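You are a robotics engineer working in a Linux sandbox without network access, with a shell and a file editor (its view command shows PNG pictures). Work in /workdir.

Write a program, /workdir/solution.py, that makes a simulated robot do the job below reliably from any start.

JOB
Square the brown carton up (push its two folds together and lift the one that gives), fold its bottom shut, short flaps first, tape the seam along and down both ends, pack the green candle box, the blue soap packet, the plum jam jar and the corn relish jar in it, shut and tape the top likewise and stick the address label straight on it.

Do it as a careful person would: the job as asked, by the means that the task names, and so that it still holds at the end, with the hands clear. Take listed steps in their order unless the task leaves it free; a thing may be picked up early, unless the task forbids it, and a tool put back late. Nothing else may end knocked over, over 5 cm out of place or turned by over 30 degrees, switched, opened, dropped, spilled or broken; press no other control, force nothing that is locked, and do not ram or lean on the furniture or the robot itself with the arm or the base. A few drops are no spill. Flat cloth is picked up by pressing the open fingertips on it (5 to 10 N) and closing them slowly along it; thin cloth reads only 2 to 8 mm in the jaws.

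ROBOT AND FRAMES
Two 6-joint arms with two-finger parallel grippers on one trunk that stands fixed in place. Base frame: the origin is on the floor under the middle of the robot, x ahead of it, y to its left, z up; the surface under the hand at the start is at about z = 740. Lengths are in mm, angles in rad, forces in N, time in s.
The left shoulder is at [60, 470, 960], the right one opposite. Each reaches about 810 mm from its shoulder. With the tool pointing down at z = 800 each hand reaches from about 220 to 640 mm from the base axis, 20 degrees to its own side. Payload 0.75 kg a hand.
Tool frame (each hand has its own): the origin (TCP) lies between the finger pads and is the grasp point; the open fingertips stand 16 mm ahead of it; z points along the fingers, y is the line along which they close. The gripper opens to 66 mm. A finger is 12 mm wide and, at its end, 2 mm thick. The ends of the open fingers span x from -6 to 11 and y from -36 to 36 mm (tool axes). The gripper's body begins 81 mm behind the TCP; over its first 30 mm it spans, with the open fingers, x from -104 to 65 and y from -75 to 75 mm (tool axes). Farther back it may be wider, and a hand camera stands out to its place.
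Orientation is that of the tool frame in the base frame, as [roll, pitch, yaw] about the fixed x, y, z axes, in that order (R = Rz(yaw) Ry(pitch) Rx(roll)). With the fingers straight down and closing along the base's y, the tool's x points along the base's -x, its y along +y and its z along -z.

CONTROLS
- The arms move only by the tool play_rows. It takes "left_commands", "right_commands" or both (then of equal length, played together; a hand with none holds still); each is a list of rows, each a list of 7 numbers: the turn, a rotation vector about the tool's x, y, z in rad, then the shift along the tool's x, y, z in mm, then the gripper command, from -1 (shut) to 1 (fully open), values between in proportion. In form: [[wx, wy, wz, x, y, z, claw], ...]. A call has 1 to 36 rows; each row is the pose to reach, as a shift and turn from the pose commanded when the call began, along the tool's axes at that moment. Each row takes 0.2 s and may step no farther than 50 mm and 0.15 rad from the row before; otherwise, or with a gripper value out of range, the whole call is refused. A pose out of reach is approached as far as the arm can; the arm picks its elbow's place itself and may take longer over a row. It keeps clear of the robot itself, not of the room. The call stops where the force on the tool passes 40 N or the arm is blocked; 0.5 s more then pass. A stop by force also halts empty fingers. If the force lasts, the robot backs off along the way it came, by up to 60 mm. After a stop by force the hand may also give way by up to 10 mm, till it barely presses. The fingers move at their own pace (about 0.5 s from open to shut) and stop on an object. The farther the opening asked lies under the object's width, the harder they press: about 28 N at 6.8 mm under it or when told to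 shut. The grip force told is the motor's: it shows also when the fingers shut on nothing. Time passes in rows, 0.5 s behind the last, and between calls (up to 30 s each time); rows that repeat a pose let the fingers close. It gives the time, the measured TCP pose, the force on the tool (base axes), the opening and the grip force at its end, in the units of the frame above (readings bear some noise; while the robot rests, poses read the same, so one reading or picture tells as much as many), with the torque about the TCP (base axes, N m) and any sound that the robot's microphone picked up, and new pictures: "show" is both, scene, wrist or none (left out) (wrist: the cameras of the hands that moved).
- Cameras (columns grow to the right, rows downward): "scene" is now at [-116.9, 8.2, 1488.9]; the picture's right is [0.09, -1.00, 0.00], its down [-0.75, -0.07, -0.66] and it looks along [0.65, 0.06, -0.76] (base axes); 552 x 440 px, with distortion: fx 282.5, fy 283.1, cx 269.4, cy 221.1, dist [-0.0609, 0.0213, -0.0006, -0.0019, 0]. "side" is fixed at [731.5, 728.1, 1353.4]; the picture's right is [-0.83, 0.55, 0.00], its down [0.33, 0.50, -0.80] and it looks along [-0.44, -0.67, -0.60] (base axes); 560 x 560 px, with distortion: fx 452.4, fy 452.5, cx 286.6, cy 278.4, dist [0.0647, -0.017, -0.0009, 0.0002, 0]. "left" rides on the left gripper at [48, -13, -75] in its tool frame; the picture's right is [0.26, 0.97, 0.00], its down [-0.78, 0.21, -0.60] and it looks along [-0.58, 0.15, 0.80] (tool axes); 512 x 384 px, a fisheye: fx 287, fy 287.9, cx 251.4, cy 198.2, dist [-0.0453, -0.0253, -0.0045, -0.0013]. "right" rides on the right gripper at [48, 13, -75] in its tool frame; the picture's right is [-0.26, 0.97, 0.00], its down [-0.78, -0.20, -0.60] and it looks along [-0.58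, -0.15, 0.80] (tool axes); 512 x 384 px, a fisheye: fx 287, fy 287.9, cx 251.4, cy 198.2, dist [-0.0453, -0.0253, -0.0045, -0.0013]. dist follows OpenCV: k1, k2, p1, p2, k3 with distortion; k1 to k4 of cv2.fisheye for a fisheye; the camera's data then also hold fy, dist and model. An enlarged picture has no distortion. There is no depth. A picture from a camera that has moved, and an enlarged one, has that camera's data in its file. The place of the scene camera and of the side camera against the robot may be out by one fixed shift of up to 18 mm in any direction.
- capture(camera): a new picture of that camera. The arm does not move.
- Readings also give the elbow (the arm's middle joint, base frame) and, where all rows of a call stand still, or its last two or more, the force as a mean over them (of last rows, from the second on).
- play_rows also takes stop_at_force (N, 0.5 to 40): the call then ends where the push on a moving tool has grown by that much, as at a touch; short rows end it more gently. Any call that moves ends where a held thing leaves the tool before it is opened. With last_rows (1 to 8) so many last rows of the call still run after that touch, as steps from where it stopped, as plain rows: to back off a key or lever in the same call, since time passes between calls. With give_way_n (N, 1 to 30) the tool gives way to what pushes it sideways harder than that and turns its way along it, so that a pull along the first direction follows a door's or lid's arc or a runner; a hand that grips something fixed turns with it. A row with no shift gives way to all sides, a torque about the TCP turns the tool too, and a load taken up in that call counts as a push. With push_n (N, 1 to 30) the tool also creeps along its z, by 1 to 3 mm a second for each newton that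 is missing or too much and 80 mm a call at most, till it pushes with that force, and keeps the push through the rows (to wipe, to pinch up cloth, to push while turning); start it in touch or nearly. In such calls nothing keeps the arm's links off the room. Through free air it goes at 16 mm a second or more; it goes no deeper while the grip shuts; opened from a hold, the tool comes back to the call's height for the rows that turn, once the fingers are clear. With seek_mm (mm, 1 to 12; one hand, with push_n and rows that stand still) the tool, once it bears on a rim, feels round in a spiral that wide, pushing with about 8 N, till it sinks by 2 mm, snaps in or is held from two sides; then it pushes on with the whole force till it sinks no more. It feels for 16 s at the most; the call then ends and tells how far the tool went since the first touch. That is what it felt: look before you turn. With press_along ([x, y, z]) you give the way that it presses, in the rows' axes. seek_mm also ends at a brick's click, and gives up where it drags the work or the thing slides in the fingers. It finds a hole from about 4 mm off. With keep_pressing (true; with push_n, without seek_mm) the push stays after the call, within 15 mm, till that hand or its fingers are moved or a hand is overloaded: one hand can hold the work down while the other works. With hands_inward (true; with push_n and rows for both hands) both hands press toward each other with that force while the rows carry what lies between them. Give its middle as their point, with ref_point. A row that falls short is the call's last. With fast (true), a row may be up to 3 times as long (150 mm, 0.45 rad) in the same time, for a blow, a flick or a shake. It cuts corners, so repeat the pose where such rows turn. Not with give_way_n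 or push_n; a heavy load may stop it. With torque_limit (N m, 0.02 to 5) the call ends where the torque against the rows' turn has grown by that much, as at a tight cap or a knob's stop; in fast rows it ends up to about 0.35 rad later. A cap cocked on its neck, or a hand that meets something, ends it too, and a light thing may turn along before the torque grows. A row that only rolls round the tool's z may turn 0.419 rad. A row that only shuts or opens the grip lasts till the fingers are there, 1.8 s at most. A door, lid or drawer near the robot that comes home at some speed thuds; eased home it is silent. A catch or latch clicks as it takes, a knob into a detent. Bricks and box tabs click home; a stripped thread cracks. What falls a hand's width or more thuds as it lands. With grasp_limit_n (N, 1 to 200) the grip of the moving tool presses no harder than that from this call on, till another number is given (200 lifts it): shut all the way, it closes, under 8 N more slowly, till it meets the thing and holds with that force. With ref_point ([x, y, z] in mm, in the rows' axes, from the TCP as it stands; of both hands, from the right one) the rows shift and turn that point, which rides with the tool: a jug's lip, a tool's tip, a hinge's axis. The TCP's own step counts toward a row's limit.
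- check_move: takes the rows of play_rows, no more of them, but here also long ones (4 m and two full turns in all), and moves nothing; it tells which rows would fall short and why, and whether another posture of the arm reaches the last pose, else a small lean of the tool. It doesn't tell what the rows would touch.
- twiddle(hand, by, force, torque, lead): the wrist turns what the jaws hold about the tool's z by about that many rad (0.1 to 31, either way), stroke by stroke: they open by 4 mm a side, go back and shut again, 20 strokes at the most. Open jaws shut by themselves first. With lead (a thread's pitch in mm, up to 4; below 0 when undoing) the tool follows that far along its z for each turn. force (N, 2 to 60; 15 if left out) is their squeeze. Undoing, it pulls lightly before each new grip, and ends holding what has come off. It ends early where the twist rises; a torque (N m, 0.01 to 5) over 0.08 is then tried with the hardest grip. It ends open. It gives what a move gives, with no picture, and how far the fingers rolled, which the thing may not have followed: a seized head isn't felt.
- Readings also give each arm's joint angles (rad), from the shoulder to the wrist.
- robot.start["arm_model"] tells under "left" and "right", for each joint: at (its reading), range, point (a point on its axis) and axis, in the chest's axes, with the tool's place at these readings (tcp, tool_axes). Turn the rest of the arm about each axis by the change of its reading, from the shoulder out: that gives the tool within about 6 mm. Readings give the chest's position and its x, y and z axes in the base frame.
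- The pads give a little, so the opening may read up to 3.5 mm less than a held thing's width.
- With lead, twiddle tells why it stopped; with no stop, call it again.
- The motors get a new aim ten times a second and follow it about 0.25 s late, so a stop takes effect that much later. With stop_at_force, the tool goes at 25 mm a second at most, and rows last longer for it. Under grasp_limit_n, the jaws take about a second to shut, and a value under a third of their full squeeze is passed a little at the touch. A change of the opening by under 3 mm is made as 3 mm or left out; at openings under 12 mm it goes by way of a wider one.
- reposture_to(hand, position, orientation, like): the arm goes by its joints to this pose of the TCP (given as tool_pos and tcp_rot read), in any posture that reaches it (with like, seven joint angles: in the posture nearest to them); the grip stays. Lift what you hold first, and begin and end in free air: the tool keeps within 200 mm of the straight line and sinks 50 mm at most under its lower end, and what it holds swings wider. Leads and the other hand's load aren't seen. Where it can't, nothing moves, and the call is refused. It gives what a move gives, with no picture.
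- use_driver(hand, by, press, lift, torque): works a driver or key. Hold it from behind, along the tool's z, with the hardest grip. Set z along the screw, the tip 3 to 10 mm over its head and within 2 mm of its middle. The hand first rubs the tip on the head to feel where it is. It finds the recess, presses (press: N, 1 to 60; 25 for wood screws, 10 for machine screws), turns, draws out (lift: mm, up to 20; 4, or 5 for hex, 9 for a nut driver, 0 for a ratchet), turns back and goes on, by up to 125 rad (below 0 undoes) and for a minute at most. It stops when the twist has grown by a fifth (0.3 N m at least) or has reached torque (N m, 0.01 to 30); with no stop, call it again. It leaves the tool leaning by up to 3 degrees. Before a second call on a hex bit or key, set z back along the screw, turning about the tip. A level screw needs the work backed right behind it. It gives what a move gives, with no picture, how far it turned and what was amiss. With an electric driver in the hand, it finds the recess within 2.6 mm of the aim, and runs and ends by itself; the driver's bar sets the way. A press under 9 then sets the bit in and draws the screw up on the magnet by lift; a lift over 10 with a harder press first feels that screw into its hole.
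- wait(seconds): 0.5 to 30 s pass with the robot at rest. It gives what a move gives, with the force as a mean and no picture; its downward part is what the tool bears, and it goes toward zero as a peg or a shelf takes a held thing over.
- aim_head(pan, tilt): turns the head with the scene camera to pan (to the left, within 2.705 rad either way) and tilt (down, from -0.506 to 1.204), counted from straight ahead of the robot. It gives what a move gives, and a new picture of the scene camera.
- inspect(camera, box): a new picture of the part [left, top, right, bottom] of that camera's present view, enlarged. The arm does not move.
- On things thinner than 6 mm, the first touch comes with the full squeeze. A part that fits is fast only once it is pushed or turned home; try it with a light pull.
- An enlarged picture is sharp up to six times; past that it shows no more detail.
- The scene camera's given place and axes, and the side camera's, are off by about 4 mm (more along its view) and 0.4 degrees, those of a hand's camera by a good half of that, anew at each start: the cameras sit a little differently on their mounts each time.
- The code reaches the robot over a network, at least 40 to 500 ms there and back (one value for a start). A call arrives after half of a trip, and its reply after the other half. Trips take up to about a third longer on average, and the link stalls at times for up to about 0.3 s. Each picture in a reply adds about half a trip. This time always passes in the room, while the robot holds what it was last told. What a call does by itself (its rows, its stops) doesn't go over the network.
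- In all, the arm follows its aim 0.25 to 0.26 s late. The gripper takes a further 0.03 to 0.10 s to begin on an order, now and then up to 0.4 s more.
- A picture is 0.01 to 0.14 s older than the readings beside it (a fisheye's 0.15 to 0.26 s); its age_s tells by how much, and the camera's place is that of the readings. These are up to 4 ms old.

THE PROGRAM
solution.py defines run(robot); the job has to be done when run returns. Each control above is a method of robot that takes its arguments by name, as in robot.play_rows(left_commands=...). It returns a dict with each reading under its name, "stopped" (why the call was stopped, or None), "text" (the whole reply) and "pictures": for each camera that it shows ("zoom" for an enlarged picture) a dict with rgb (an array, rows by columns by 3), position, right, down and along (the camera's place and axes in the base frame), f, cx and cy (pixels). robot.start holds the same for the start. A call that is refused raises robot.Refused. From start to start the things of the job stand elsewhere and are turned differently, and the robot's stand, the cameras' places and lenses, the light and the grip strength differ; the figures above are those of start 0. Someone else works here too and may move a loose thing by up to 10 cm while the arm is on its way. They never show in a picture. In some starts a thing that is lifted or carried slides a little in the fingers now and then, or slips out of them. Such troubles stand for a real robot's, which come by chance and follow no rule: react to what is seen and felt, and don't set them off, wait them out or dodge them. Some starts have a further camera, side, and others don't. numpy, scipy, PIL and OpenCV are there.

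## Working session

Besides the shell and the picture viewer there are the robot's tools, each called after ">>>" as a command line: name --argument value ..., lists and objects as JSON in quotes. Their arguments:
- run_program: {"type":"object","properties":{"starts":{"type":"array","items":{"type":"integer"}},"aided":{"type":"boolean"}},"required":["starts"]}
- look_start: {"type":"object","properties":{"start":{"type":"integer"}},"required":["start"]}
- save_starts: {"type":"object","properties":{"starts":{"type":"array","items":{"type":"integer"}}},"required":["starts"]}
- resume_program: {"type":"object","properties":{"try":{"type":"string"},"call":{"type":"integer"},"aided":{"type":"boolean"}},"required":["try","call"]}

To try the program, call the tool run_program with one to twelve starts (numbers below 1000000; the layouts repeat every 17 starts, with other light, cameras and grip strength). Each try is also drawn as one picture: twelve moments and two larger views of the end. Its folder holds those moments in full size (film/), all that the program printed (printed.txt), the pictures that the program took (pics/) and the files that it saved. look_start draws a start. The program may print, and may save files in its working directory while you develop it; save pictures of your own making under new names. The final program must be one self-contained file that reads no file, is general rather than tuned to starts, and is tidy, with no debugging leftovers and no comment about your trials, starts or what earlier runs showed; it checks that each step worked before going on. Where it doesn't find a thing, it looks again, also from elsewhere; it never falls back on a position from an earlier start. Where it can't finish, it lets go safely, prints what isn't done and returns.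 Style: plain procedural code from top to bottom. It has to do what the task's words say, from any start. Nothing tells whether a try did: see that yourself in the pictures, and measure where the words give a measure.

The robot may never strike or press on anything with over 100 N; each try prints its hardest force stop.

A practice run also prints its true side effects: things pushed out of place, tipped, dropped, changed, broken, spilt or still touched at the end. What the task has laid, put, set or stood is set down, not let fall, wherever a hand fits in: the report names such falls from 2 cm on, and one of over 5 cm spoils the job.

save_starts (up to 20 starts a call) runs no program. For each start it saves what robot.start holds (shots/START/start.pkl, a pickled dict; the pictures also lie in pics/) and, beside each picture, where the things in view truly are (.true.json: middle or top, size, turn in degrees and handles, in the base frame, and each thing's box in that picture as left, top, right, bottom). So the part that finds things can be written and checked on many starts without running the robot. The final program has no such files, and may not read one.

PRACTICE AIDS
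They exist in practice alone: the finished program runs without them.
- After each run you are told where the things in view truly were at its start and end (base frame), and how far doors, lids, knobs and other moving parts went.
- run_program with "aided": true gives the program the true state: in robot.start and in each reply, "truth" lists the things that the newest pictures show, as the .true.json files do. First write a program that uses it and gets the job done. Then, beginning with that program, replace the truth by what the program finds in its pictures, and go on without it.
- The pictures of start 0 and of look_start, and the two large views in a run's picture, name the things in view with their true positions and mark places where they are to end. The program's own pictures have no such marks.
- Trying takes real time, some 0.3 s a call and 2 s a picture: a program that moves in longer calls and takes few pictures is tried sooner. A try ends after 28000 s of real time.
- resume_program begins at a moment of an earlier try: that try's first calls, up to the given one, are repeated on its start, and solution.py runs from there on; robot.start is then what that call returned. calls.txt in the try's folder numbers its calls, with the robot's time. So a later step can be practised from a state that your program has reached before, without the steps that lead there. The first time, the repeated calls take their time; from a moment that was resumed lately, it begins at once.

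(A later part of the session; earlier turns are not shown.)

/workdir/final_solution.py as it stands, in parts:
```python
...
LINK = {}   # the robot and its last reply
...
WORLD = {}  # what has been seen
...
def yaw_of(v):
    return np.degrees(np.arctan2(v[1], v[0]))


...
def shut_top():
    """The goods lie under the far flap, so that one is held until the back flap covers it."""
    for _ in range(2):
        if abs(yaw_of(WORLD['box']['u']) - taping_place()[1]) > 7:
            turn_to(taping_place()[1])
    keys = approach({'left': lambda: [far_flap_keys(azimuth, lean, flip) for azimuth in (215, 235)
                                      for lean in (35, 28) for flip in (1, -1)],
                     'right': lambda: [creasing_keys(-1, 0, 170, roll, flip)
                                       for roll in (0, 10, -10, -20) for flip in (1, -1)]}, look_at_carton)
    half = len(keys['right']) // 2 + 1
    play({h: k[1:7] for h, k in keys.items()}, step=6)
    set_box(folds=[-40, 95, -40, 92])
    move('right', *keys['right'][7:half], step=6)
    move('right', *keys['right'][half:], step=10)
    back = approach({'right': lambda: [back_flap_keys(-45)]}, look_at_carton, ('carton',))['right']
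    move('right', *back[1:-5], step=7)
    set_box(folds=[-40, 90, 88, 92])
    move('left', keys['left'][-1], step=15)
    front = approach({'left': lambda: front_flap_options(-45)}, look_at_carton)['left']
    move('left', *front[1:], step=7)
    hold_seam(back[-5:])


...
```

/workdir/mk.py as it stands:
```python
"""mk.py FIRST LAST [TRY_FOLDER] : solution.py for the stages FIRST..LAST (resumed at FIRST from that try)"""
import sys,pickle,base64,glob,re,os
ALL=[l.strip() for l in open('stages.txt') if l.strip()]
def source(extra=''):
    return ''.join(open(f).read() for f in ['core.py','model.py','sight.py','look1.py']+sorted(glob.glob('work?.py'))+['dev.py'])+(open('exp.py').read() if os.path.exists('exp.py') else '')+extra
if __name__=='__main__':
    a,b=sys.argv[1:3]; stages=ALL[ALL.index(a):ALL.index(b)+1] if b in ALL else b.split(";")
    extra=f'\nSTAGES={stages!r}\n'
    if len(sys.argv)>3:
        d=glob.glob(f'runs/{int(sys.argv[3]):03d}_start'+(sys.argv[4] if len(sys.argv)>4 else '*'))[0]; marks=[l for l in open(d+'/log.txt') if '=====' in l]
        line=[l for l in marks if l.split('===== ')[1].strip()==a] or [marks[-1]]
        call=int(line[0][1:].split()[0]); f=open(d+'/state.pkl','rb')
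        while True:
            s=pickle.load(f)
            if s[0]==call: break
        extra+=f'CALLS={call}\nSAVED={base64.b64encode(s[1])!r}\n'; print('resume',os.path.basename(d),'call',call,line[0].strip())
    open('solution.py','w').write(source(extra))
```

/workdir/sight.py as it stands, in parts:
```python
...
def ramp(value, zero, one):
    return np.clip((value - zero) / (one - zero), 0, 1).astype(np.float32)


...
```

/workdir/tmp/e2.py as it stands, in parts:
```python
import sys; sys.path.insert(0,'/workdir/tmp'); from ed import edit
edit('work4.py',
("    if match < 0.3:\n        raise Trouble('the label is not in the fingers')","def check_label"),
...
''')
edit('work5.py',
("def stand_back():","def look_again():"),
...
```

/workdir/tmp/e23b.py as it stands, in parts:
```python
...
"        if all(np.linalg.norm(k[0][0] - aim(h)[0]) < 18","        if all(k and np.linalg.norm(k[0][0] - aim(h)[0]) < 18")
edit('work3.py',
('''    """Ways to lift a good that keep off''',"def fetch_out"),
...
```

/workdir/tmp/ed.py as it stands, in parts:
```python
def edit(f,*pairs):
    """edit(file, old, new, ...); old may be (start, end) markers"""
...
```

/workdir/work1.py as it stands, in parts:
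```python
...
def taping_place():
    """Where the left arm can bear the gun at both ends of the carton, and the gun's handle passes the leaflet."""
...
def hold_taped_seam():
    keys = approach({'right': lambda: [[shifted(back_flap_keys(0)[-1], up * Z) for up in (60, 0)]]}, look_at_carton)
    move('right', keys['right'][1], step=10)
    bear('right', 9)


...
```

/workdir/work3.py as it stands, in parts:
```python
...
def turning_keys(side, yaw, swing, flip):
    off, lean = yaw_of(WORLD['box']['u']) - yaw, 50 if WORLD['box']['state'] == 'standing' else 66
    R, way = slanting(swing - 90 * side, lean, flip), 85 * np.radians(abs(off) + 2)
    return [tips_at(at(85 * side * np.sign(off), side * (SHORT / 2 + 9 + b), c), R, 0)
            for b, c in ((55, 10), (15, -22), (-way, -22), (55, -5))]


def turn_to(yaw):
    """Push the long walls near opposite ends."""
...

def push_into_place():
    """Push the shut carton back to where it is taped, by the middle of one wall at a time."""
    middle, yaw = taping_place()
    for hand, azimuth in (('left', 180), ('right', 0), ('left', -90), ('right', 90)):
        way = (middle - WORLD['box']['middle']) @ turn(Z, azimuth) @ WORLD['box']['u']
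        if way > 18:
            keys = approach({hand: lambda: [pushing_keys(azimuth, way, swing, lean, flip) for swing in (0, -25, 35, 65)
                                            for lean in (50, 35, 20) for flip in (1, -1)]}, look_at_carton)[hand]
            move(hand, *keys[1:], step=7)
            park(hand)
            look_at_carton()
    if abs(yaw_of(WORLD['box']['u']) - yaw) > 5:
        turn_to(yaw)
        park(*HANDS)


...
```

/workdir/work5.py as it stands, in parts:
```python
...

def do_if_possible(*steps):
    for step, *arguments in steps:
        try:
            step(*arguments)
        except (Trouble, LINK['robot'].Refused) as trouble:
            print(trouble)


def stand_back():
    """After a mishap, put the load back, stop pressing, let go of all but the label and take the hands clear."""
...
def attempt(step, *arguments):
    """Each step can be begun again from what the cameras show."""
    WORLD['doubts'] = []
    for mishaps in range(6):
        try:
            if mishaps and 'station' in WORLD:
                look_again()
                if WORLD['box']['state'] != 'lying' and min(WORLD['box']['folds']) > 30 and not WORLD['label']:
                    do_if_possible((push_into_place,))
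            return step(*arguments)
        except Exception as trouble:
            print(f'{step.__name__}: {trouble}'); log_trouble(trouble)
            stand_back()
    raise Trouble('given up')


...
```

```bash
cd /workdir && cat core.py
```

```text
"""Make up a carton, pack it, tape it shut and label it.

Lengths are in mm and angles in degrees; only joint angles are in rad.
A key is what a hand is to reach: (position, axes, opening of the jaws).
"""
import cv2
import numpy as np
from scipy.spatial.transform import Rotation

HANDS = ('left', 'right')
SIDE = {'left': 1.0, 'right': -1.0}
X, Y, Z = np.eye(3)
TABLE = 740.0
OPEN = 66.0
LIMITS = np.array([[-3.0, 3.0], [-1.78, 1.19], [0.07, 3.07],
                   [-3.0, 3.0], [-1.80, 2.16], [-3.0, 3.0]])
ELBOW = np.array([59.55, 0.0, 300.0])
UPPER_ARM, FOREARM, HAND = np.linalg.norm(ELBOW), 300.0, 199.7
CRANK = np.arctan2(ELBOW[0], ELBOW[2])
STIFFNESS = np.array([150, 265, 265, 60, 90, 22])  # N m per rad

LINK = {}   # the robot and its last reply
ARM = {}    # for each hand: its aim, its command and what it carries
WORLD = {}  # what has been seen


class Trouble(Exception):
    """A step did not work."""


# ---------------------------------------------------------------- geometry

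def sind(a):
    return np.sin(np.radians(a))


def cosd(a):
    return np.cos(np.radians(a))


def unit(v):
    return np.asarray(v, float) / np.linalg.norm(v)


def turn(axis, degrees):
    return Rotation.from_rotvec(unit(axis) * np.radians(degrees)).as_matrix()


def about_z(rad):
    c, s = np.cos(rad), np.sin(rad)
    return np.array([[c, -s, 0], [s, c, 0], [0, 0, 1.0]])


def about_y(rad):
    c, s = np.cos(rad), np.sin(rad)
    return np.array([[c, 0, s], [0, 1.0, 0], [-s, 0, c]])


def rotvec(R):
    return Rotation.from_matrix(R).as_rotvec()


def angle_between(A, B):
    return np.degrees(np.arccos(np.clip((np.trace(A.T @ B) - 1) / 2, -1, 1)))


def heading(yaw):
    return np.array([cosd(yaw), sind(yaw), 0.0])


def yaw_of(v):
    return np.degrees(np.arctan2(v[1], v[0]))


def axes(z, y):
    """Tool axes with the fingers along z, closing as nearly as can be along y."""
    z = unit(z)
    y = unit(y - z * (y @ z))
    return np.column_stack([np.cross(y, z), y, z])


def leaning(toward, lean, flip=1):
    """Fingers down, tips leaning one way and side by side; flip=1 turns the camera that way."""
    return axes(toward * sind(lean) - Z * cosd(lean), flip * np.cross(toward, Z))


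def tips_at(point, R, opening, finger=0):
    """The key that puts one fingertip (finger=1 or -1, along y) or their middle at a point."""
    return point - R @ [2, finger * (opening / 2 + 1), 16], R, opening


def shifted(key, shift, opening=None):
    return key[0] + shift, key[1], key[2] if opening is None else opening


def blend(a, b, t):
    R = a[1] @ Rotation.from_rotvec(rotvec(a[1].T @ b[1]) * t).as_matrix()
    return a[0] + (b[0] - a[0]) * t, R, b[2]


def divide(paths, step, bend):
    """Cut paths that are played together into steps of at most that length and angle."""
    out = {h: [] for h in paths}
    for i in range(1, len(next(iter(paths.values())))):
        size = max(max(np.linalg.norm(p[i][0] - p[i - 1][0]) / step,
                       angle_between(p[i][1], p[i - 1][1]) / bend) for p in paths.values())
        n = max(1, int(np.ceil(size - 1e-6)))
        for h, p in paths.items():
            out[h] += [blend(p[i - 1], p[i], (j + 1) / n) for j in range(n)]
    return out


# -------------------------------------------------------------- kinematics

def shoulder(hand):
    return np.array([60.0, 470.0 * SIDE[hand], 960.0])


def forward(hand, q):
    s = -SIDE[hand]
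    waist = about_z(s * q[0])
    fore = waist @ about_y(q[1] + q[2])
    R = fore @ about_z(s * q[3]) @ about_y(q[4]) @ about_z(s * q[5])
    return shoulder(hand) + waist @ about_y(q[1]) @ ELBOW + FOREARM * fore[:, 2] + HAND * R[:, 2], R


def joint_margin(q):
    return min((q - LIMITS[:, 0]).min(), (LIMITS[:, 1] - q).min())


def postures(hand, position, R):
    """The joint angles, within their ranges, that give this pose."""
    s = -SIDE[hand]
    w = position - HAND * R[:, 2] - shoulder(hand)
    d = np.linalg.norm(w)
    if not 60 < d < UPPER_ARM + FOREARM - 1:
        return []
    waist = np.arctan2(w[1], w[0])
    pitch = np.arctan2(np.hypot(w[0], w[1]), w[2])
    upper = pitch - CRANK - np.arccos((UPPER_ARM**2 + d * d - FOREARM**2) / (2 * UPPER_ARM * d))
    fore = pitch + np.arccos((FOREARM**2 + d * d - UPPER_ARM**2) / (2 * FOREARM * d))
    M = (about_z(waist) @ about_y(fore)).T @ R
    found = [np.array([s * waist, upper, fore - upper, s * np.arctan2(k * M[1, 2], k * M[0, 2]),
                       k * np.arccos(np.clip(M[2, 2], -1, 1)),
                       s * np.arctan2(k * M[2, 1], -k * M[2, 0])]) for k in (1, -1)]
    return [q for q in found if joint_margin(q) > 0]


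def inverse(hand, position, R, near):
    return min(postures(hand, position, R), key=lambda q: np.abs(q - near).sum(), default=None)


def levers(hand, q):
    """How many metres the TCP moves for a radian of each joint."""
    return np.array([forward(hand, q + d)[0] for d in np.eye(6) / 1000]) - forward(hand, q)[0]


def softness(q):
    """How far each joint trails its command through friction, and how far it sags."""
    reach = UPPER_ARM * np.sin(q[1] + CRANK) + FOREARM * np.sin(q[1] + q[2])
    return (np.array([4, 11 + 0.021 * reach, 9.5, 4, 6, 4]) / 1000,
            np.array([0, 0.07 * (reach - 235), 0, 0, 3, 0]) / 1000)


# ---------------------------------------------------------------- readings

def joints(hand):
    return np.delete(np.array(LINK['reply'][hand + '_joint angles'], float), 2) + ARM[hand]['offset']


def reading(hand):
    reply = LINK['reply']
    return (np.array(reply[hand + '_tool_pos'], float),
            Rotation.from_euler('xyz', reply[hand + '_tcp_rot']).as_matrix())


def pose(hand):
    """Where the hand truly is: its reading, put right for the joints' offsets."""
    (position, R), true = reading(hand), forward(hand, joints(hand))
    read = forward(hand, joints(hand) - ARM[hand]['offset'])
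    return position + true[0] - read[0], true[1] @ read[1].T @ R


def gap(hand):
    return LINK['reply'][hand + '_finger_gap']


def aim(hand):
    return ARM[hand]['aim']


def lag(hand, direction):
    """How far the hand stays behind its aim: a measure of how hard it presses."""
    return (aim(hand)[0] - pose(hand)[0]) @ direction


def push(hand, direction):
    return -np.array(LINK['reply'][hand + '_contact_force']) @ direction


def give(hand, direction):
    """How many mm the hand gives way to a newton."""
    return 1000 * np.sum((levers(hand, ARM[hand]['q']) @ direction)**2 / STIFFNESS)


def read_posture(hand):
    q = inverse(hand, *pose(hand), joints(hand))
    return joints(hand) if q is None else q


# ------------------------------------------------------------------ motion

def adopt(hand):
    """Take the measured pose for the commanded one, as the robot does after a stop."""
    arm, q = ARM[hand], read_posture(hand)
    friction, sag = softness(q)
    arm.update(command=reading(hand), aim=(*pose(hand), arm['aim'][2]), q=q, target=q + arm['bias'],
               slack=np.clip((sag - arm['bias']) / friction, -1, 1))


def connect(robot):
    LINK.update(robot=robot, reply=robot.start)
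    for hand in HANDS:
        ARM[hand] = {'aim': (None, None, OPEN), 'bias': np.zeros(6), 'offset': np.zeros(6),
                     'friction': np.array([1, 1, 0.8, 1, 0.9, 1]), 'load': None, 'force': np.zeros(3)}
        adopt(hand)


def commands_for(hand, keys):
    """Commands that lead the soft joints through the keys, and the arm's state after them."""
    arm = dict(ARM[hand])
    out = [(*arm['command'], arm['aim'][2])]
    for position, R, opening in keys:
        q = inverse(hand, position, R, arm['q'])
        if q is None or np.abs(q - arm['q']).max() > 0.7:
            raise Trouble(f'the {hand} hand cannot reach {position.round()}')
        target = q + arm['bias']
        slack = np.clip(arm['slack'] + (target - arm['target']) / 0.001, -1, 1)
        arm.update(q=q, target=target, slack=slack, aim=(position, R, opening))
        friction, sag = softness(q)
        strain = levers(hand, q) @ arm['force'] / STIFFNESS if arm['force'].any() else 0
        lead = arm['friction'] * friction * slack - sag + strain
        out.append((*forward(hand, target - arm['offset'] + lead), opening))
    return out, arm


def play(keys, step=25.0, bend=6.0, **options):
    """Move through {hand: [key, ...]}, by at most step mm and bend degrees a row."""
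    count = max(len(k) for k in keys.values())
    wanted = divide({h: [aim(h), *k, *[k[-1]] * (count - len(k))] for h, k in keys.items()},
                    step, bend)
    planned = {h: commands_for(h, k) for h, k in wanted.items()}
    path = divide({h: p[0] for h, p in planned.items()}, 49.0, 8.45)
    total = len(next(iter(path.values())))
    size = int(np.ceil(total / np.ceil(total / 36)))
    ARM.update({h: p[1] for h, p in planned.items()})
    for first in range(0, total, size):
        rows = {}
        for h in path:
            p0, R0 = ARM[h]['command']
            part = path[h][first:first + size]
            rows[h + '_commands'] = [[*map(float, (*rotvec(R0.T @ R), *R0.T @ (p - p0))),
                                      float(np.clip(w / 33 - 1, -1, 1))] for p, R, w in part]
            ARM[h]['command'] = part[-1][:2]
        reply = LINK['reply'] = LINK['robot'].play_rows(**rows, **options)
        LINK['heard'] = LINK.get('heard', '') + ''.join(
            line for line in reply['text'].split('\n') if 'heard' in line)
        short = [h for h in path if h + ' hand out of reach' in reply['text']]
        for h in path if reply['stopped'] else short:
            adopt(h)
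        if short:
            raise Trouble(f'the {short[0]} hand fell short')
        if reply['stopped']:
            if 'held thing' not in reply['stopped'] or any(ARM[h]['load'] is not None for h in path):
                raise Trouble(reply['stopped'])
            row = first + int(reply['stopped'].split('row ')[1].split()[0].strip(':')) - 1
            return play({h: k[row * len(k) // total:] for h, k in wanted.items()},
                        step, bend, **options)


def move(hand, *keys, **options):
    play({hand: keys}, **options)


def nudge(hand, shift, opening=None, **options):
    move(hand, shifted(aim(hand), shift, opening), **options)


def withdraw(hand, distance, **options):
    nudge(hand, -distance * aim(hand)[1][:, 2], **options)


def jaws(hand, opening, **options):
    move(hand, *[shifted(aim(hand), 0, opening)] * 3, **options)


def settle(*hands):
    """Correct the joints until the hands stand where they are aimed.

    What a joint is off after it has turned back is half put down to its friction.
    """
    before = {h: ARM[h]['slack'] for h in hands}
    for _ in range(3):
        off = [h for h in hands if np.linalg.norm(pose(h)[0] - aim(h)[0]) > 1.6
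               or angle_between(pose(h)[1], aim(h)[1]) > 1.2]
        if not off:
            return
        for hand in off:
            arm, error = ARM[hand], ARM[hand]['q'] - read_posture(hand)
            error[np.abs(error) < 0.0015] = 0
            share, before[hand] = np.where(arm['slack'] * before[hand] < 0, 0.5, 0.05), arm['slack']
            bias = np.clip(arm['bias'] + (1 - share) * error, -0.04, 0.04)
            arm.update(friction=np.clip(arm['friction'] + share * error * arm['slack'] / softness(arm['q'])[0], 0.4, 1.5),
                       bias=bias, target=arm['q'] + bias, slack=np.where(error, np.sign(error), arm['slack']))
        play({h: [aim(h)] for h in off})


def rest(hand):
    """Aim at where the hand is, so that the joints' friction holds it there."""
    command = ARM[hand]['command']
    adopt(hand)
    ARM[hand].update(command=command, slack=np.zeros(6))
    move(hand, aim(hand))


def feel(directions, reach, step=3.0):
    """Step along {hand: direction} until each hand meets something; say whether they did."""
    def effort(hand):
        return np.array([lag(hand, directions[hand]) / 3.5, push(hand, directions[hand]) / 7])

    least = {h: effort(h) for h in directions}
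    for _ in range(int(reach / step)):
        play({h: [shifted(aim(h), step * directions[h])] for h in least})
        least = {h: np.minimum(e, effort(h)) for h, e in least.items()}
        for hand in [h for h, e in least.items() if (effort(h) - e).sum() > 1.5]:
            del least[hand]
            rest(hand)
        if not least:
            break
    return not least


def bear(hand, force, direction=-Z):
    """Press with that many newtons, also through the moves that follow, until ease is called."""
    for _ in range(6):
        lack = force - push(hand, direction)
        if abs(lack) < 2.5:
            return
        ARM[hand]['force'] = np.clip(ARM[hand]['force'] @ direction + 0.8 * lack, -20, force + 12) * direction
        move(hand, aim(hand))


def ease(*hands):
    for hand in hands:
        ARM[hand]['force'] = np.zeros(3)


# ---------------------------------------------------------------- planning

def block(centre, size, R=np.eye(3)):
    return np.asarray(centre, float), np.asarray(size, float) / 2, R


def distance_to_block(points, thing):
    centre, half, R = thing
    d = np.abs((points - centre) @ R) - half
    return np.linalg.norm(np.maximum(d, 0), axis=-1) + np.minimum(d.max(-1), 0)


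ROOM = {'table': block([500, 0, TABLE - 100], [2000, 3000, 200]),
        'stand': block([-5, 0, 790], [400, 1400, 116])}


def hand_balls(opening):
    """Balls (x, y, z, radius) that stand for the hand, in tool axes."""
    finger = ((-3, 2, 13, 3), (8, 2, 13, 3), (-5, 4, 0, 6), (9, 4, 0, 6), (-10, 7, -20, 8),
              (11, 7, -20, 8), (-17, 13, -42, 10), (13, 13, -42, 10), (0, 12, -62, 16))
    balls = [(x, s * (opening / 2 + y), z, r) for s in (1, -1) for x, y, z, r in finger]
    balls += [(x, s * y, -87, 14) for s in (1, -1) for x in (-10, 10) for y in (12, 37, 62)]
    balls += [(49, 0, -75, 16), (-45, 0, -110, 15), (-76, 0, -103, 25), (-100, 0, -103, 25),
              (0, 0, -122, 33), (0, 0, -160, 33), (0, 0, -200, 33)]
    return np.array(balls, float)


def hand_room(key, thing):
    """How far the hand keeps from a block."""
    balls = hand_balls(key[2])
    return (distance_to_block(key[0] + balls[:, :3] @ key[1].T, thing) - balls[:, 3]).min()


def arm_balls(hand, Q, opening):
    """Centres and radii of the balls that stand for the arm and its load in the postures Q."""
    Q, s = np.atleast_2d(Q), -SIDE[hand]
    upper = Rotation.from_euler('ZY', np.c_[s * Q[:, 0], Q[:, 1]])
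    fore = Rotation.from_euler('ZY', np.c_[s * Q[:, 0], Q[:, 1] + Q[:, 2]])
    R = (fore * Rotation.from_euler('ZYZ', np.c_[s * Q[:, 3], Q[:, 4], s * Q[:, 5]])).as_matrix()
    elbow = (shoulder(hand) + upper.apply(ELBOW))[:, None]
    wrist = elbow + fore.apply(FOREARM * Z)[:, None]
    balls = hand_balls(opening)
    if ARM[hand]['load'] is not None:
        balls = np.vstack([balls, ARM[hand]['load']])
    t = np.arange(1, 7)[None, :, None] / 6
    centres = [wrist + np.einsum('nij,mj->nmi', R, balls[:, :3] + HAND * Z),
               wrist + (elbow - wrist) * t, elbow + (shoulder(hand) - elbow) * t[:, :3]]
    return np.concatenate(centres, 1), np.r_[balls[:, 3], 40, 40, 28, 28, 30, 40, 35, 35, 35]


def clearances(hand, Q, opening, skip=()):
    """For each thing, how far the arm keeps from it in each of the postures Q."""
    centres, radii = arm_balls(hand, Q, opening)
    out = {}
    for name, thing in {**ROOM, **WORLD['blocks']}.items():
        if name not in skip:
            out[name] = (distance_to_block(centres, thing) - radii).min(1)
    if 'arm' not in skip:
        other = HANDS[hand == 'left']
        theirs, their_radii = arm_balls(other, ARM[other]['q'], aim(other)[2])
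        d = np.linalg.norm(centres[:, :, None] - theirs, axis=3) - radii[:, None] - their_radii
        out['arm'] = d.min((1, 2)) - 10
    return out


def clearance(hand, Q, opening, skip=()):
    return np.array(list(clearances(hand, Q, opening, skip).values()))


def trace(hand, keys, q):
    """The postures along the keys from q on, or None where the arm cannot follow."""
    out = [q]
    for position, R, _ in divide({hand: keys}, 30, 7)[hand]:
        q = inverse(hand, position, R, out[-1])
        if q is None or np.abs(q - out[-1]).max() > 0.6:
            return None
        out.append(q)
    return np.array(out)


def rate(hand, options, skip=('carton', 'arm'), held=False):
    """Of some lists of keys, the one with most to spare: its marks, number and first posture.

    With held, the arm has to begin in the kind of posture that it has now.
    """
    found = [(-1000, None, None)]
    for i, keys in enumerate(options):
        for q in postures(hand, *keys[0][:2]) if keys else ():
            change = np.abs(q - ARM[hand]['q'])
            Q = None if held and change[3:].max() > 1.5 else trace(hand, keys, q)
            if Q is None:
                continue
            room = clearances(hand, Q, max(k[2] for k in keys), skip)
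            room['table'] = 2.5 * room['table'] + 15
            room = np.min(list(room.values()))
            spare = min(0.2, *map(joint_margin, Q))
            bent = min(0.35, np.abs(Q[:, 4]).min(), 1.5 * (Q[:, 2].min() - CRANK))
            found.append((50 * spare + 30 * bent + min(room, 15) - 0.25 * change.sum() - 0.1 * i, i, q))
    return max(found, key=lambda f: f[0])


def choose(hand, options, skip=('carton', 'arm'), held=False):
    _, number, q = rate(hand, options, skip, held)
    if q is None:
        raise Trouble(f'the {hand} hand cannot get at its work')
    return number, q


def room_along(hand, keys, thing):
    """How far the arm keeps from a thing along the keys."""
    Q = trace(hand, keys, choose(hand, [keys])[1])
    return clearances(hand, Q, max(k[2] for k in keys))[thing].min()


def joint_line(a, b):
    """Postures from a to b; while the wrist is nearly straight, it is the only joint to move."""
    nodes = [a, b]
    if a[4] * b[4] < 0 or abs(a[4]) < 0.1:
        q = a if abs(a[4]) < 0.25 else a + (b - a) * a[4] / (a[4] - b[4])
        nodes[1:1] = [np.r_[q[:4], np.clip(end[4], -0.25, 0.25), q[5]] for end in (a, b)]
    line = np.vstack([np.linspace(p, q, int(max(*np.abs(q - p) / 0.07, np.abs(q - p)[:3].sum() / 0.1)) + 2)[1:]
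                      for p, q in zip(nodes, nodes[1:])])
    return line[np.abs(line[:, 4]) > 0.001]


def free_way(hand, goal, opening):
    """Postures that lead round the things to the goal posture."""
    start, rng, best = ARM[hand]['q'], np.random.default_rng(0), None
    room_start, room_goal = clearance(hand, [start, goal], opening).T[:, :, None] - 2
    for i in range(500):
        spread = min(0.5, 0.1 + i / 300) * np.array([0.7, 0.6, 0.7, 1, 1, 1])
        vias = [np.clip(start + (goal - start) * t + rng.normal([0, -0.15, 0, 0, 0, 0], spread),
                        LIMITS[:, 0] + 0.1, LIMITS[:, 1] - 0.1)
                for t in ([], [0.5], [0.1, 0.9])[min(i, 1 + i % 2)]]
        nodes = [start, *vias, goal]
        path = np.vstack([joint_line(a, b) for a, b in zip(nodes, nodes[1:])])
        need = np.minimum(25, np.minimum(room_start + 60 * np.abs(path - start).max(1),
                                         room_goal + 60 * np.abs(path - goal).max(1)))
        lack = max(0, (need - clearance(hand, path, opening)).max())
        twist = np.abs(np.diff(path[:, 3]))[np.abs(path[1:, 4]) < 0.2].sum()
        cost = len(path) + 20 * lack + 8 * twist
        if best is None or cost < best[0]:
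            best = cost, lack, path
        if best[1] == 0 and (i == 0 or i > 40):
            break
    if best[1] > 15:
        raise Trouble(f'no free way for the {hand} hand')
    return best[2]


def travel(hand, goal, opening, step=48):
    """Go round the things to the goal posture."""
    ARM[hand]['bias'] = np.zeros(6)
    for _ in range(5):
        path = free_way(hand, goal, max(opening, aim(hand)[2]))
        try:
            move(hand, *[(*forward(hand, q), opening) for q in path], step=step, bend=8)
        except Trouble as trouble:
            if 'fell short' not in str(trouble):
                raise
        if np.abs(joints(hand) - goal).max() < 0.3:
            return
        ARM[hand]['q'] = read_posture(hand)
    raise Trouble(f'the {hand} arm does not take the posture')


def approach(options, look, skip=('carton', 'arm')):
    """Bring each hand to the start of its best list of keys, look again, and return the lists.

    options gives each hand a function that makes the lists from what was last seen.
    """
    for _ in range(4):
        picked = {}
        for hand, make in options.items():
            lists = make()
            picked[hand], q = choose(hand, lists, skip)
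            travel(hand, q, lists[picked[hand]][0][2])
        look()
        keys = {hand: make()[picked[hand]] for hand, make in options.items()}
        if all(k and np.linalg.norm(k[0][0] - aim(h)[0]) < 18 and trace(h, k, ARM[h]['q']) is not None
               for h, k in keys.items()):
            play({h: k[:1] for h, k in keys.items()})
            settle(*keys)
            return keys
    raise Trouble('the work does not stay put')


def bend_elbow(hand):
    """An outstretched arm has to be drawn in by its joints."""
    q = joints(hand) - ARM[hand]['offset']
    q = q + (0.8 - q[2]) * np.array([0, -0.6, 1, 0, -0.4, 0])
    position, R = forward(hand, q)
    LINK['reply'] = LINK['robot'].reposture_to(hand=hand, position=position.tolist(), like=np.insert(q, 2, 0).tolist(),
                                               orientation=Rotation.from_matrix(R).as_euler('xyz').tolist())
    adopt(hand)


def park(*hands):
    """Stand clear of the work and of the head camera's view."""
    for hand in hands:
        if joints(hand)[2] < CRANK + 0.18:
            bend_elbow(hand)
        out = heading(15 * SIDE[hand])
        position = shoulder(hand) + 260 * out + 130 * Z
        q = max(postures(hand, position, leaning(out, 0, -1)), key=joint_margin)
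        travel(hand, q, aim(hand)[2])
```

```bash
cd /workdir && cat final.py tmp/ed.py; python3 final.py
```

```text
"""final.py : writes final_solution.py (and with 'go', solution.py) without the development code"""
import re,glob,ast,sys,builtins
src=''.join(open(f).read() for f in ['core.py','model.py','sight.py','look1.py']+sorted(glob.glob('work?.py')))
DEV={'log','note','peek','check','log_trouble','saw_carton','saw_thing','saw_held','see_roller','see_goods','see_label','fault'}
isdev=lambda n:isinstance(n,ast.Expr) and isinstance(n.value,ast.Call) and getattr(n.value.func,'id',0) in DEV
lines=src.split('\n'); cuts=[]
for n in ast.walk(ast.parse(src)):
    if isinstance(n,ast.If) and not n.orelse and all(map(isdev,n.body)): cuts.append(n)
for n in ast.walk(ast.parse(src)):
    if isdev(n) and not any(c.lineno<=n.lineno<=c.end_lineno for c in cuts if isinstance(c,ast.If)): cuts.append(n)
for n in sorted(cuts,key=lambda n:(-n.lineno,-n.col_offset)):
    a,b=lines[n.lineno-1][:n.col_offset],lines[n.end_lineno-1][n.end_col_offset:]
    new=a.rstrip('; ')+b if a.strip() else a+b.lstrip('; ')
    lines[n.lineno-1:n.end_lineno]=[new] if new.strip() else []
s='\n'.join(lines)
for a,b in ((" and (push('right', u) > 4 or DRY)"," and push('right', u) > 4"),(" or (DRY and way > 36)",""),(" or DRY",""),(" and not DRY",""),(" 'rgb': rgb,","")): s=s.replace(a,b)
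s=re.sub(r' or \(DRY and [^)]*\)','',s)
T=ast.parse(s)
stored={n.id for n in ast.walk(T) if isinstance(n,ast.Name) and not isinstance(n.ctx,ast.Load)}|{n.name for n in ast.walk(T) if isinstance(n,(ast.FunctionDef,ast.ClassDef,ast.ExceptHandler))}|{n.arg for n in ast.walk(T) if isinstance(n,ast.arg)}|{'np','cv2','Rotation'}|set(dir(builtins))
used={n.id for n in ast.walk(T) if isinstance(n,ast.Name) and isinstance(n.ctx,ast.Load)}
print('undefined',used-stored); print('unused',{n for n in stored-used-set(dir(builtins)) if n and n!='_'})
print('long',[i+1 for i,l in enumerate(s.split('\n')) if len(l)>124],'lines',s.count('\n'),'semicolons',[i+1 for i,l in enumerate(s.split('\n')) if '); ' in l and '"""' not in l])
open('final_solution.py','w').write(s)
if 'go' in sys.argv: open('solution.py','w').write(s)
def edit(f,*pairs):
    """edit(file, old, new, ...); old may be (start, end) markers"""
    s=open(f).read()
    for a,b in zip(pairs[::2],pairs[1::2]):
        if isinstance(a,tuple):
            i=s.index(a[0]); j=s.index(a[1],i) if a[1] else len(s); s=s[:i]+b+s[j:]
        else:
            assert s.count(a)==1,(f,a,s.count(a)); s=s.replace(a,b)
    open(f,'w').write(s)
undefined set()
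unused {'run'}
long [868] lines 2497 semicolons []
```

```bash
cd /workdir && mkdir -p old/c25 && cp core.py model.py sight.py look1.py work?.py old/c25/ && sed -n 868p final_solution.py && cat > tmp/e1.py <<'EOF'
exec(open('tmp/ed.py').read())
D='''def do_if_possible(*steps):
    for step, *arguments in steps:
        try:
            step(*arguments)
        except (Trouble, LINK['robot'].Refused) as trouble:
            print(trouble)


'''
edit('work5.py', D, '', "        push_into_place()\n        hold_taped_seam()", "        do_if_possible((push_into_place,))\n        hold_taped_seam()")
edit('core.py', '''    """A step did not work."""


''', '''    """A step did not work."""


'''+D)
edit('work3.py', "    off, lean = yaw_of(WORLD['box']['u']) - yaw, 50 if WORLD['box']['state'] == 'standing' else 66\n",
 "    off = yaw_of(WORLD['box']['u']) - yaw\n    lean = 66 if WORLD['box']['state'] == 'upright' and min(WORLD['box']['folds']) < 30 else 50\n")
edit('work4.py', "            turn_to(taping_place()[1])\n", "            do_if_possible((turn_to, taping_place()[1]))\n")
EOF
python3 tmp/e1.py; grep -n "def turn_for_taping" -A22 work1.py; grep -n "def taping_place" -A14 work1.py
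```

```text
                        lambda p: np.minimum(ramp(p['yellow'] - p['red'], 0.14, 0.3), ramp(abs(p['red'] - 0.18), 0.28, 0.18))),
340:def turn_for_taping():
341-    middle, yaw = taping_place()
342-    for slack in (13, 18, 24):
343-        lack = yaw - yaw_of(WORLD['box']['u'])
344-        if abs(lack) < 3.2 and np.linalg.norm(WORLD['box']['middle'] - middle) < slack:
345-            return
346-        draw_into_place(middle, yaw + np.clip(lack / 2, -1.5, 2))
347-        release_flap()
348-        look_at_carton()
349-
350-
351-def squaring_keys(lean):
352-    """Push the near flap beside the pinched wall: the carton comes square and the flap folds in."""
353-    u, n = box_axes()
354-
355-    def key(wall, inward, height, opening, across):
356-        back = -u * cosd(wall) - n * sind(wall)
357-        out = np.cross(back, Z)
358-        point = front_wall() - (LONG / 2 + 2) * u + across * back + (2 - inward) * out + (height - 2) * Z
359-        return tips_at(point, leaning(-out, lean, -1), opening)
360-
361-    wall = min(WORLD['box']['wall'], 90)
362-    steps = ((0, 66, 3, 60, 53), (15, 66, 5, 60, 53), (30, 64, 6, 54, 56), (45, 60, 6, 44, 61),
329:def taping_place():
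330-    """Where the left arm can bear the gun at both ends of the carton, and the gun's handle passes the leaflet."""
331-    for yaw in range(34 if WORLD['box']['state'] == 'standing' else 41, 48):
332-        middle = WORLD['station'] + np.interp(WORLD['station'][0], [365, 392], [2.8, 1.2]) * (yaw - 34) * Y
333-        handle = middle + np.outer([330, 380, 435], heading(yaw)) + (at(0, 0, -10)[2] - TABLE) * Z
334-        if distance_to_block(handle, WORLD['blocks']['leaflet']).min() > 42:
335-            break
336-    log('   option: yaw', yaw)
337-    return middle, yaw + 2
338-
339-
340-def turn_for_taping():
341-    middle, yaw = taping_place()
342-    for slack in (13, 18, 24):
343-        lack = yaw - yaw_of(WORLD['box']['u'])
```

```bash
cd /workdir && grep -n "ramp(abs(p\['red'\] - 0.18)" -B14 -A8 *.py | grep -v "solution\|fallback" | head -50
```

```text
--
--
sight.py-233-
sight.py-234-# For each thing: its parts about its middle, the middle's height, and how like it a pixel is.
sight.py-235-LOOKS = {
sight.py-236-    'red tape gun': ([slab((-153, -28, -17), (-30, -6, 13)), drum(32, 8, 54, -24, 24), drum(141, -50.5, 12, -24, 16)],
sight.py-237-                     29, lambda p: np.maximum(like_red(p), like_tape(p))),
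sight.py-238-    'leaflet': ([slab((-164, -210, -1), (164, 210, 1)) @ turn(Y, -54).T], 133, like_leaflet),
sight.py-239-    'address label': ([slab((-38, -57, 0), (38, 57, 0.3))], 75, like_paper),
sight.py-240-    'green candle box': ([slab((-50, -20, -20), (50, 20, 20))], 20,
sight.py-241-                         lambda p: np.minimum(ramp(p['red'], 0.05, -0.2), ramp(p['yellow'], -0.2, -0.05))),
sight.py-242-    'blue soap packet': ([slab((-35, -22.5, -15), (35, 22.5, 15))], 15,
sight.py-243-                         lambda p: np.minimum(ramp(p['red'], 0.05, -0.2), ramp(p['yellow'], 0.05, -0.15))),
sight.py-244-    'plum jam jar': ([drum(0, 0, 25, 23, 33.5), drum(0, 0, 24.5, -29, 20)], 33.5,
sight.py-245-                     lambda p: ramp(p['red'] - p['yellow'] / 2, 0.14, 0.36)),
sight.py-246-    'corn relish jar': ([drum(0, 0, 25, 23, 33.5), drum(0, 0, 24.5, -29, 20)], 33.5,
sight.py:247:                        lambda p: np.minimum(ramp(p['yellow'] - p['red'], 0.14, 0.3), ramp(abs(p['red'] - 0.18), 0.28, 0.18))),
sight.py-248-}
sight.py-249-
sight.py-250-
sight.py-251-def thing_parts(name, x):
sight.py-252-    """x: the middle's place on the table and the yaw."""
sight.py-253-    return [part @ about_z(np.radians(x[2])).T + [x[0], x[1], TABLE + LOOKS[name][1]] for part in LOOKS[name][0]]
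--
```

```bash
cd /workdir && export OMP_NUM_THREADS=1 && cat > tmp/e2.py <<'EOF'
exec(open('tmp/ed.py').read())
edit('sight.py', "lambda p: np.minimum(ramp(p['yellow'] - p['red'], 0.14, 0.3), ramp(abs(p['red'] - 0.18), 0.28, 0.18))),",
 "lambda p: np.minimum(ramp(p['yellow'] - p['red'], 0.14, 0.3),\n                                             ramp(abs(p['red'] - 0.18), 0.28, 0.18))),")
EOF
python3 tmp/e2.py; python3 mk.py survey check_gun2; (time python3 dry.py) 2>&1 | grep -v option | tail -30; python3 final.py go
```

```text
--- 0: 315 calls 793.2 s, cpu 9 lay_label:l(arm=-12)
--- 1: 317 calls 799.0 s, cpu 9 lay_label:l(arm=-12)
--- 2: 327 calls 839.8 s, cpu 9 lay_label:l(arm=-12)
--- 3: 326 calls 831.4 s, cpu 9 pack,'blue soap packet':l7(carton=-1) lay_label:l(arm=-12)
--- 4: 326 calls 833.2 s, cpu 9 pack,'green candle box':l8(jam=-3) pack,'blue soap packet':l7(stand=-18) lay_label:l(arm=-12)
--- 5: 335 calls 827.0 s, cpu 9 lay_label:l(arm=-12)
--- 6: 330 calls 836.4 s, cpu 10 pack,'green candle box':l8(relish=-3) lay_label:l(arm=-13)
--- 7: 309 calls 787.0 s, cpu 9 lay_label:l(arm=-12)
--- 8: 319 calls 827.6 s, cpu 10 lay_label:l(arm=-14)
--- 9: 324 calls 823.4 s, cpu 9 lay_label:l(arm=-12)
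--- 10: 337 calls 842.4 s, cpu 11 open_carton:r(feeder=-17) lay_label:l(arm=-12)
--- 11: 328 calls 832.8 s, cpu 10 open_carton:r(feeder=-17) pack,'green candle box':l8(jam=-5) lay_label:l(arm=-13)
--- 12: 321 calls 800.0 s, cpu 9 lay_label:l(arm=-12)
--- 13: 313 calls 802.8 s, cpu 9 lay_label:l(arm=-12)
--- 14: 325 calls 825.4 s, cpu 10 pack,'green candle box':l8(jam=-6) pack,'blue soap packet':l7(carton=-3) lay_label:l(arm=-12)
--- 15: 332 calls 841.2 s, cpu 10 lay_label:l(arm=-13)
--- 16: 311 calls 786.0 s, cpu 8 turn_over:r(table=-8,feeder=-7) lay_label:l(arm=-12)

real	1m23.272s
user	2m36.904s
sys	0m1.097s
undefined set()
unused {'run'}
long [] lines 2499 semicolons []
```

>>> run_program --starts '[153,154,155,156,157,158,159,160,161,162,163,164]'

```text
start 153: the program ran to its end; ended at 1220 s after 626 calls; force stops 0; side effects: none; picture: runs/120_start153/film.png
truly, at the start (base frame, mm): brown carton middle [330.0, 102.0, 742.0], turned -85.0 degrees; green candle box middle [404.0, 404.0, 760.0], turned -83.0 degrees; brown carton inside top [286.0, 98.0, 828.0], turned -85.0 degrees; blue soap packet middle [418.0, 279.0, 755.0], turned 7.0 degrees; plum jam jar middle [293.0, 464.0, 773.0], turned -162.0 degrees; corn relish jar middle [319.0, 370.0, 773.0], turned -106.0 degrees; address label middle [419.0, -360.0, 815.0], turned -74.0 degrees; brown carton front bottom flap middle [237.0, 94.0, 742.0], turned to 0.0 degrees (shut 90.0, open 0.0); brown carton left bottom flap middle [237.0, 129.0, 749.0], turned to 0.0 degrees (shut 90.0, open 0.0); brown carton left wall middle [327.0, 137.0, 749.0], turned to 2.0 degrees (shut 90.0, open 0.0); brown carton back bottom flap middle [252.0, -75.0, 752.0], turned to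 0.0 degrees (shut 90.0, open 0.0); brown carton back wall middle [345.0, -67.0, 752.0], turned to 178.0 degrees (shut 90.0, open 0.0); brown carton front top flap middle [423.0, 111.0, 742.0], turned to 0.0 degrees (shut 90.0, open 0.0); brown carton left top flap middle [416.0, 146.0, 749.0], turned to 0.0 degrees (shut 90.0, open 0.0); brown carton back top flap middle [439.0, -58.0, 752.0], turned to 0.0 degrees (shut 90.0, open 0.0); red tape gun middle [596.0, 426.0, 769.0], turned -77.0 degrees
truly, at the end (base frame, mm): brown carton middle [302.0, 90.0, 792.0], turned 42.0 degrees; green candle box middle [416.0, 9.0, 767.0], turned -137.0 degrees; brown carton inside top [361.0, 26.0, 748.0], turned 42.0 degrees; blue soap packet middle [420.0, 5.0, 802.0], turned 46.0 degrees; plum jam jar middle [389.0, 85.0, 781.0], turned 150.0 degrees; corn relish jar middle [340.0, 42.0, 777.0], turned -88.0 degrees; address label middle [387.0, -5.0, 845.0], turned -49.0 degrees; label feeder middle [444.0, -353.0, 777.0], turned -74.0 degrees
truly, parts that move: brown carton front bottom flap turns from 90 (shut) to 0 (open) degrees: 0 at the start, -0.8 to 90.5 on the way, 90 at the end; brown carton left bottom flap turns from 90 (shut) to 0 (open) degrees: 0 at the start, 0 to 171.2 on the way, 89.7 at the end; brown carton left wall turns from 90 (shut) to 0 (open) degrees: 2 at the start, 2 to 135 on the way, 90.1 at the end; brown carton back bottom flap turns from 90 (shut) to 0 (open) degrees: 0 at the start, -13.7 to 90.4 on the way, 90 at the end; brown carton back wall turns from 90 (shut) to 0 (open) degrees: 178 at the start, 45 to 178 on the way, 89.9 at the end; brown carton front top flap turns from 90 (shut) to 0 (open) degrees: 0 at the start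, -85.4 to 90.3 on the way, 90.1 at the end; brown carton left top flap turns from 90 (shut) to 0 (open) degrees: 0 at the start, 0 to 161 on the way, 89.9 at the end; brown carton back top flap turns from 90 (shut) to 0 (open) degrees: 0 at the start, -76.6 to 90.3 on the way, 90.2 at the end
pack: stopped in row 6 (left hand): the held thing left the tool; the commanded pose is now the measured one
The carton is packed, taped and labelled.

start 154: the program ran to its end; ended at 1126 s after 573 calls; force stops 0; side effects: none; picture: runs/120_start154/film.png
truly, at the start (base frame, mm): brown carton middle [415.0, 105.0, 742.0], turned -90.0 degrees; green candle box middle [333.0, 484.0, 760.0], turned -99.0 degrees; brown carton inside top [370.0, 105.0, 828.0], turned -90.0 degrees; blue soap packet middle [410.0, 298.0, 755.0], turned -4.0 degrees; plum jam jar middle [335.0, 375.0, 773.0], turned 77.0 degrees; corn relish jar middle [324.0, 295.0, 773.0], turned -175.0 degrees; address label middle [495.0, -300.0, 815.0], turned -90.0 degrees; brown carton back bottom flap middle [321.0, -65.0, 752.0], turned to 0.0 degrees (shut 90.0, open 0.0); brown carton back wall middle [415.0, -65.0, 752.0], turned to 178.0 degrees (shut 90.0, open 0.0); brown carton right bottom flap middle [325.0, -100.0, 745.0], turned to -0.0 degrees (shut 90.0, open 0.0); brown carton right wall middle [415.0, -100.0, 745.0], turned to 2.0 degrees (shut 90.0, open 0.0); brown carton front bottom flap middle [321.0, 105.0, 742.0], turned to 0.0 degrees (shut 90.0, open 0.0); brown carton left bottom flap middle [325.0, 140.0, 749.0], turned to 0.0 degrees (shut 90.0, open 0.0); brown carton back top flap middle [509.0, -65.0, 752.0], turned to 0.0 degrees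 (shut 90.0, open 0.0); brown carton left wall middle [415.0, 140.0, 749.0], turned to 2.0 degrees (shut 90.0, open 0.0); brown carton right top flap middle [505.0, -100.0, 745.0], turned to -0.0 degrees (shut 90.0, open 0.0)
truly, at the end (base frame, mm): brown carton middle [308.0, 83.0, 792.0], turned 42.0 degrees; green candle box middle [423.0, 1.0, 767.0], turned 43.0 degrees; brown carton inside top [366.0, 19.0, 748.0], turned 42.0 degrees; blue soap packet middle [430.0, -3.0, 802.0], turned 44.0 degrees; plum jam jar middle [398.0, 75.0, 781.0], turned 29.0 degrees; corn relish jar middle [347.0, 34.0, 777.0], turned -163.0 degrees; address label middle [399.0, -12.0, 845.0], turned -48.0 degrees; red tape gun middle [550.0, 408.0, 769.0], turned -81.0 degrees
truly, parts that move: brown carton back bottom flap turns from 90 (shut) to 0 (open) degrees: 0 at the start, -14.4 to 90.7 on the way, 90 at the end; brown carton back wall turns from 90 (shut) to 0 (open) degrees: 178 at the start, 45 to 178 on the way, 91 at the end; brown carton right bottom flap turns from 90 (shut) to 0 (open) degrees: -0 at the start, -0 to 170.7 on the way, 89.7 at the end; brown carton right wall turns from 90 (shut) to 0 (open) degrees: 2 at the start, 2 to 135 on the way, 89 at the end; brown carton front bottom flap turns from 90 (shut) to 0 (open) degrees: 0 at the start, -0.7 to 90.6 on the way, 90 at the end; brown carton left bottom flap turns from 90 (shut) to 0 (open) degrees: 0 at the start, 0 to 172 on the way, 89.7 at the end; brown carton back top flap turns from 90 (shut) to 0 (open) degrees: 0 at the start, -80.1 to 90.3 on the way, 90.2 at the end; brown carton left wall turns from 90 (shut) to 0 (open) degrees: 2 at the start, 2 to 135 on the way, 89 at the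 end
The carton is packed, taped and labelled.

start 155: the program ran to its end; ended at 1486 s after 727 calls; force stops 0; side effects: none; picture: runs/120_start155/film.png
truly, at the start (base frame, mm): brown carton middle [426.0, 11.0, 742.0], turned -86.0 degrees; green candle box middle [463.0, 357.0, 760.0], turned -48.0 degrees; brown carton inside top [382.0, 7.0, 828.0], turned -86.0 degrees; blue soap packet middle [468.0, 209.0, 755.0], turned 14.0 degrees; plum jam jar middle [332.0, 316.0, 773.0], turned -75.0 degrees; corn relish jar middle [377.0, 233.0, 773.0], turned -95.0 degrees; address label middle [472.0, -403.0, 815.0], turned -129.0 degrees; brown carton front bottom flap middle [332.0, 4.0, 742.0], turned to 0.0 degrees (shut 90.0, open 0.0); brown carton left bottom flap middle [334.0, 39.0, 749.0], turned to 0.0 degrees (shut 90.0, open 0.0); brown carton back bottom flap middle [345.0, -166.0, 752.0], turned to 0.0 degrees (shut 90.0, open 0.0); brown carton right bottom flap middle [351.0, -201.0, 745.0], turned to -0.0 degrees (shut 90.0, open 0.0); brown carton left wall middle [423.0, 46.0, 749.0], turned to 2.0 degrees (shut 90.0, open 0.0); brown carton back wall middle [439.0, -159.0, 752.0], turned to 178.0 degrees (shut 90.0, open 0.0); brown carton right wall middle [441.0, -194.0, 745.0], turned to 2.0 degrees (shut 90.0, open 0.0); red tape gun middle [609.0, 350.0, 769.0], turned -82.0 degrees; brown carton left top flap middle [513.0, 52.0, 749.0], turned to 0.0 degrees (shut 90.0, open 0.0)
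truly, at the end (base frame, mm): brown carton middle [341.0, 78.0, 792.0], turned 42.0 degrees; green candle box middle [452.0, -11.0, 766.0], turned 28.0 degrees; brown carton inside top [400.0, 14.0, 748.0], turned 42.0 degrees; blue soap packet middle [467.0, -3.0, 802.0], turned -137.0 degrees; plum jam jar middle [433.0, 69.0, 781.0], turned -102.0 degrees; corn relish jar middle [378.0, 25.0, 777.0], turned -82.0 degrees; address label middle [437.0, -11.0, 845.0], turned -47.0 degrees; label feeder middle [493.0, -419.0, 777.0], turned -129.0 degrees
truly, parts that move: brown carton front bottom flap turns from 90 (shut) to 0 (open) degrees: 0 at the start, -1.3 to 90.7 on the way, 90 at the end; brown carton left bottom flap turns from 90 (shut) to 0 (open) degrees: 0 at the start, 0 to 171.1 on the way, 93.9 at the end; brown carton back bottom flap turns from 90 (shut) to 0 (open) degrees: 0 at the start, -13.7 to 90.5 on the way, 90 at the end; brown carton right bottom flap turns from 90 (shut) to 0 (open) degrees: -0 at the start, -0 to 172 on the way, 89.7 at the end; brown carton left wall turns from 90 (shut) to 0 (open) degrees: 2 at the start, 2 to 135 on the way, 88.9 at the end; brown carton back wall turns from 90 (shut) to 0 (open) degrees: 178 at the start, 45 to 178 on the way, 91.1 at the end; brown carton right wall turns from 90 (shut) to 0 (open) degrees: 2 at the start, 2 to 135 on the way, 88.9 at the end; brown carton left top flap turns from 90 (shut) to 0 (open) degrees: 0 at the start, 0 to 163.5 on the way, 89.9 at the end
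The carton is packed, taped and labelled.

start 156: the program ran to its end; ended at 936 s after 436 calls; force stops 0; side effects: none; picture: runs/120_start156/film.png
truly, at the start (base frame, mm): brown carton middle [415.0, 5.0, 742.0], turned -90.0 degrees; green candle box middle [415.0, 325.0, 760.0], turned 98.0 degrees; brown carton inside top [370.0, 5.0, 828.0], turned -90.0 degrees; blue soap packet middle [410.0, 198.0, 755.0], turned -4.0 degrees; plum jam jar middle [311.0, 368.0, 773.0], turned 159.0 degrees; corn relish jar middle [305.0, 205.0, 773.0], turned -90.0 degrees; address label middle [495.0, -400.0, 815.0], turned -90.0 degrees; brown carton front bottom flap middle [321.0, 5.0, 742.0], turned to 0.0 degrees (shut 90.0, open 0.0); brown carton left bottom flap middle [325.0, 40.0, 749.0], turned to 0.0 degrees (shut 90.0, open 0.0); brown carton back bottom flap middle [321.0, -165.0, 752.0], turned to 0.0 degrees (shut 90.0, open 0.0); brown carton left wall middle [415.0, 40.0, 749.0], turned to 2.0 degrees (shut 90.0, open 0.0); brown carton back wall middle [415.0, -165.0, 752.0], turned to 178.0 degrees (shut 90.0, open 0.0); brown carton front top flap middle [509.0, 5.0, 742.0], turned to 0.0 degrees (shut 90.0, open 0.0); brown carton left top flap middle [505.0, 40.0, 749.0], turned to 0.0 degrees (shut 90.0, open 0.0); brown carton back top flap middle [509.0, -165.0, 752.0], turned to 0.0 degrees (shut 90.0, open 0.0); red tape gun middle [550.0, 306.0, 769.0], turned -82.0 degrees
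truly, at the end (base frame, mm): brown carton middle [340.0, 60.0, 876.0], turned -149.0 degrees; green candle box middle [415.0, 325.0, 760.0], turned 98.0 degrees; brown carton inside top [385.0, -15.0, 921.0], turned -149.0 degrees; blue soap packet middle [383.0, 452.0, 755.0], turned -4.0 degrees; plum jam jar middle [311.0, 368.0, 773.0], turned 159.0 degrees; corn relish jar middle [320.0, 278.0, 773.0], turned -91.0 degrees; address label middle [495.0, -400.0, 815.0], turned -90.0 degrees; label feeder middle [521.0, -400.0, 777.0], turned -90.0 degrees
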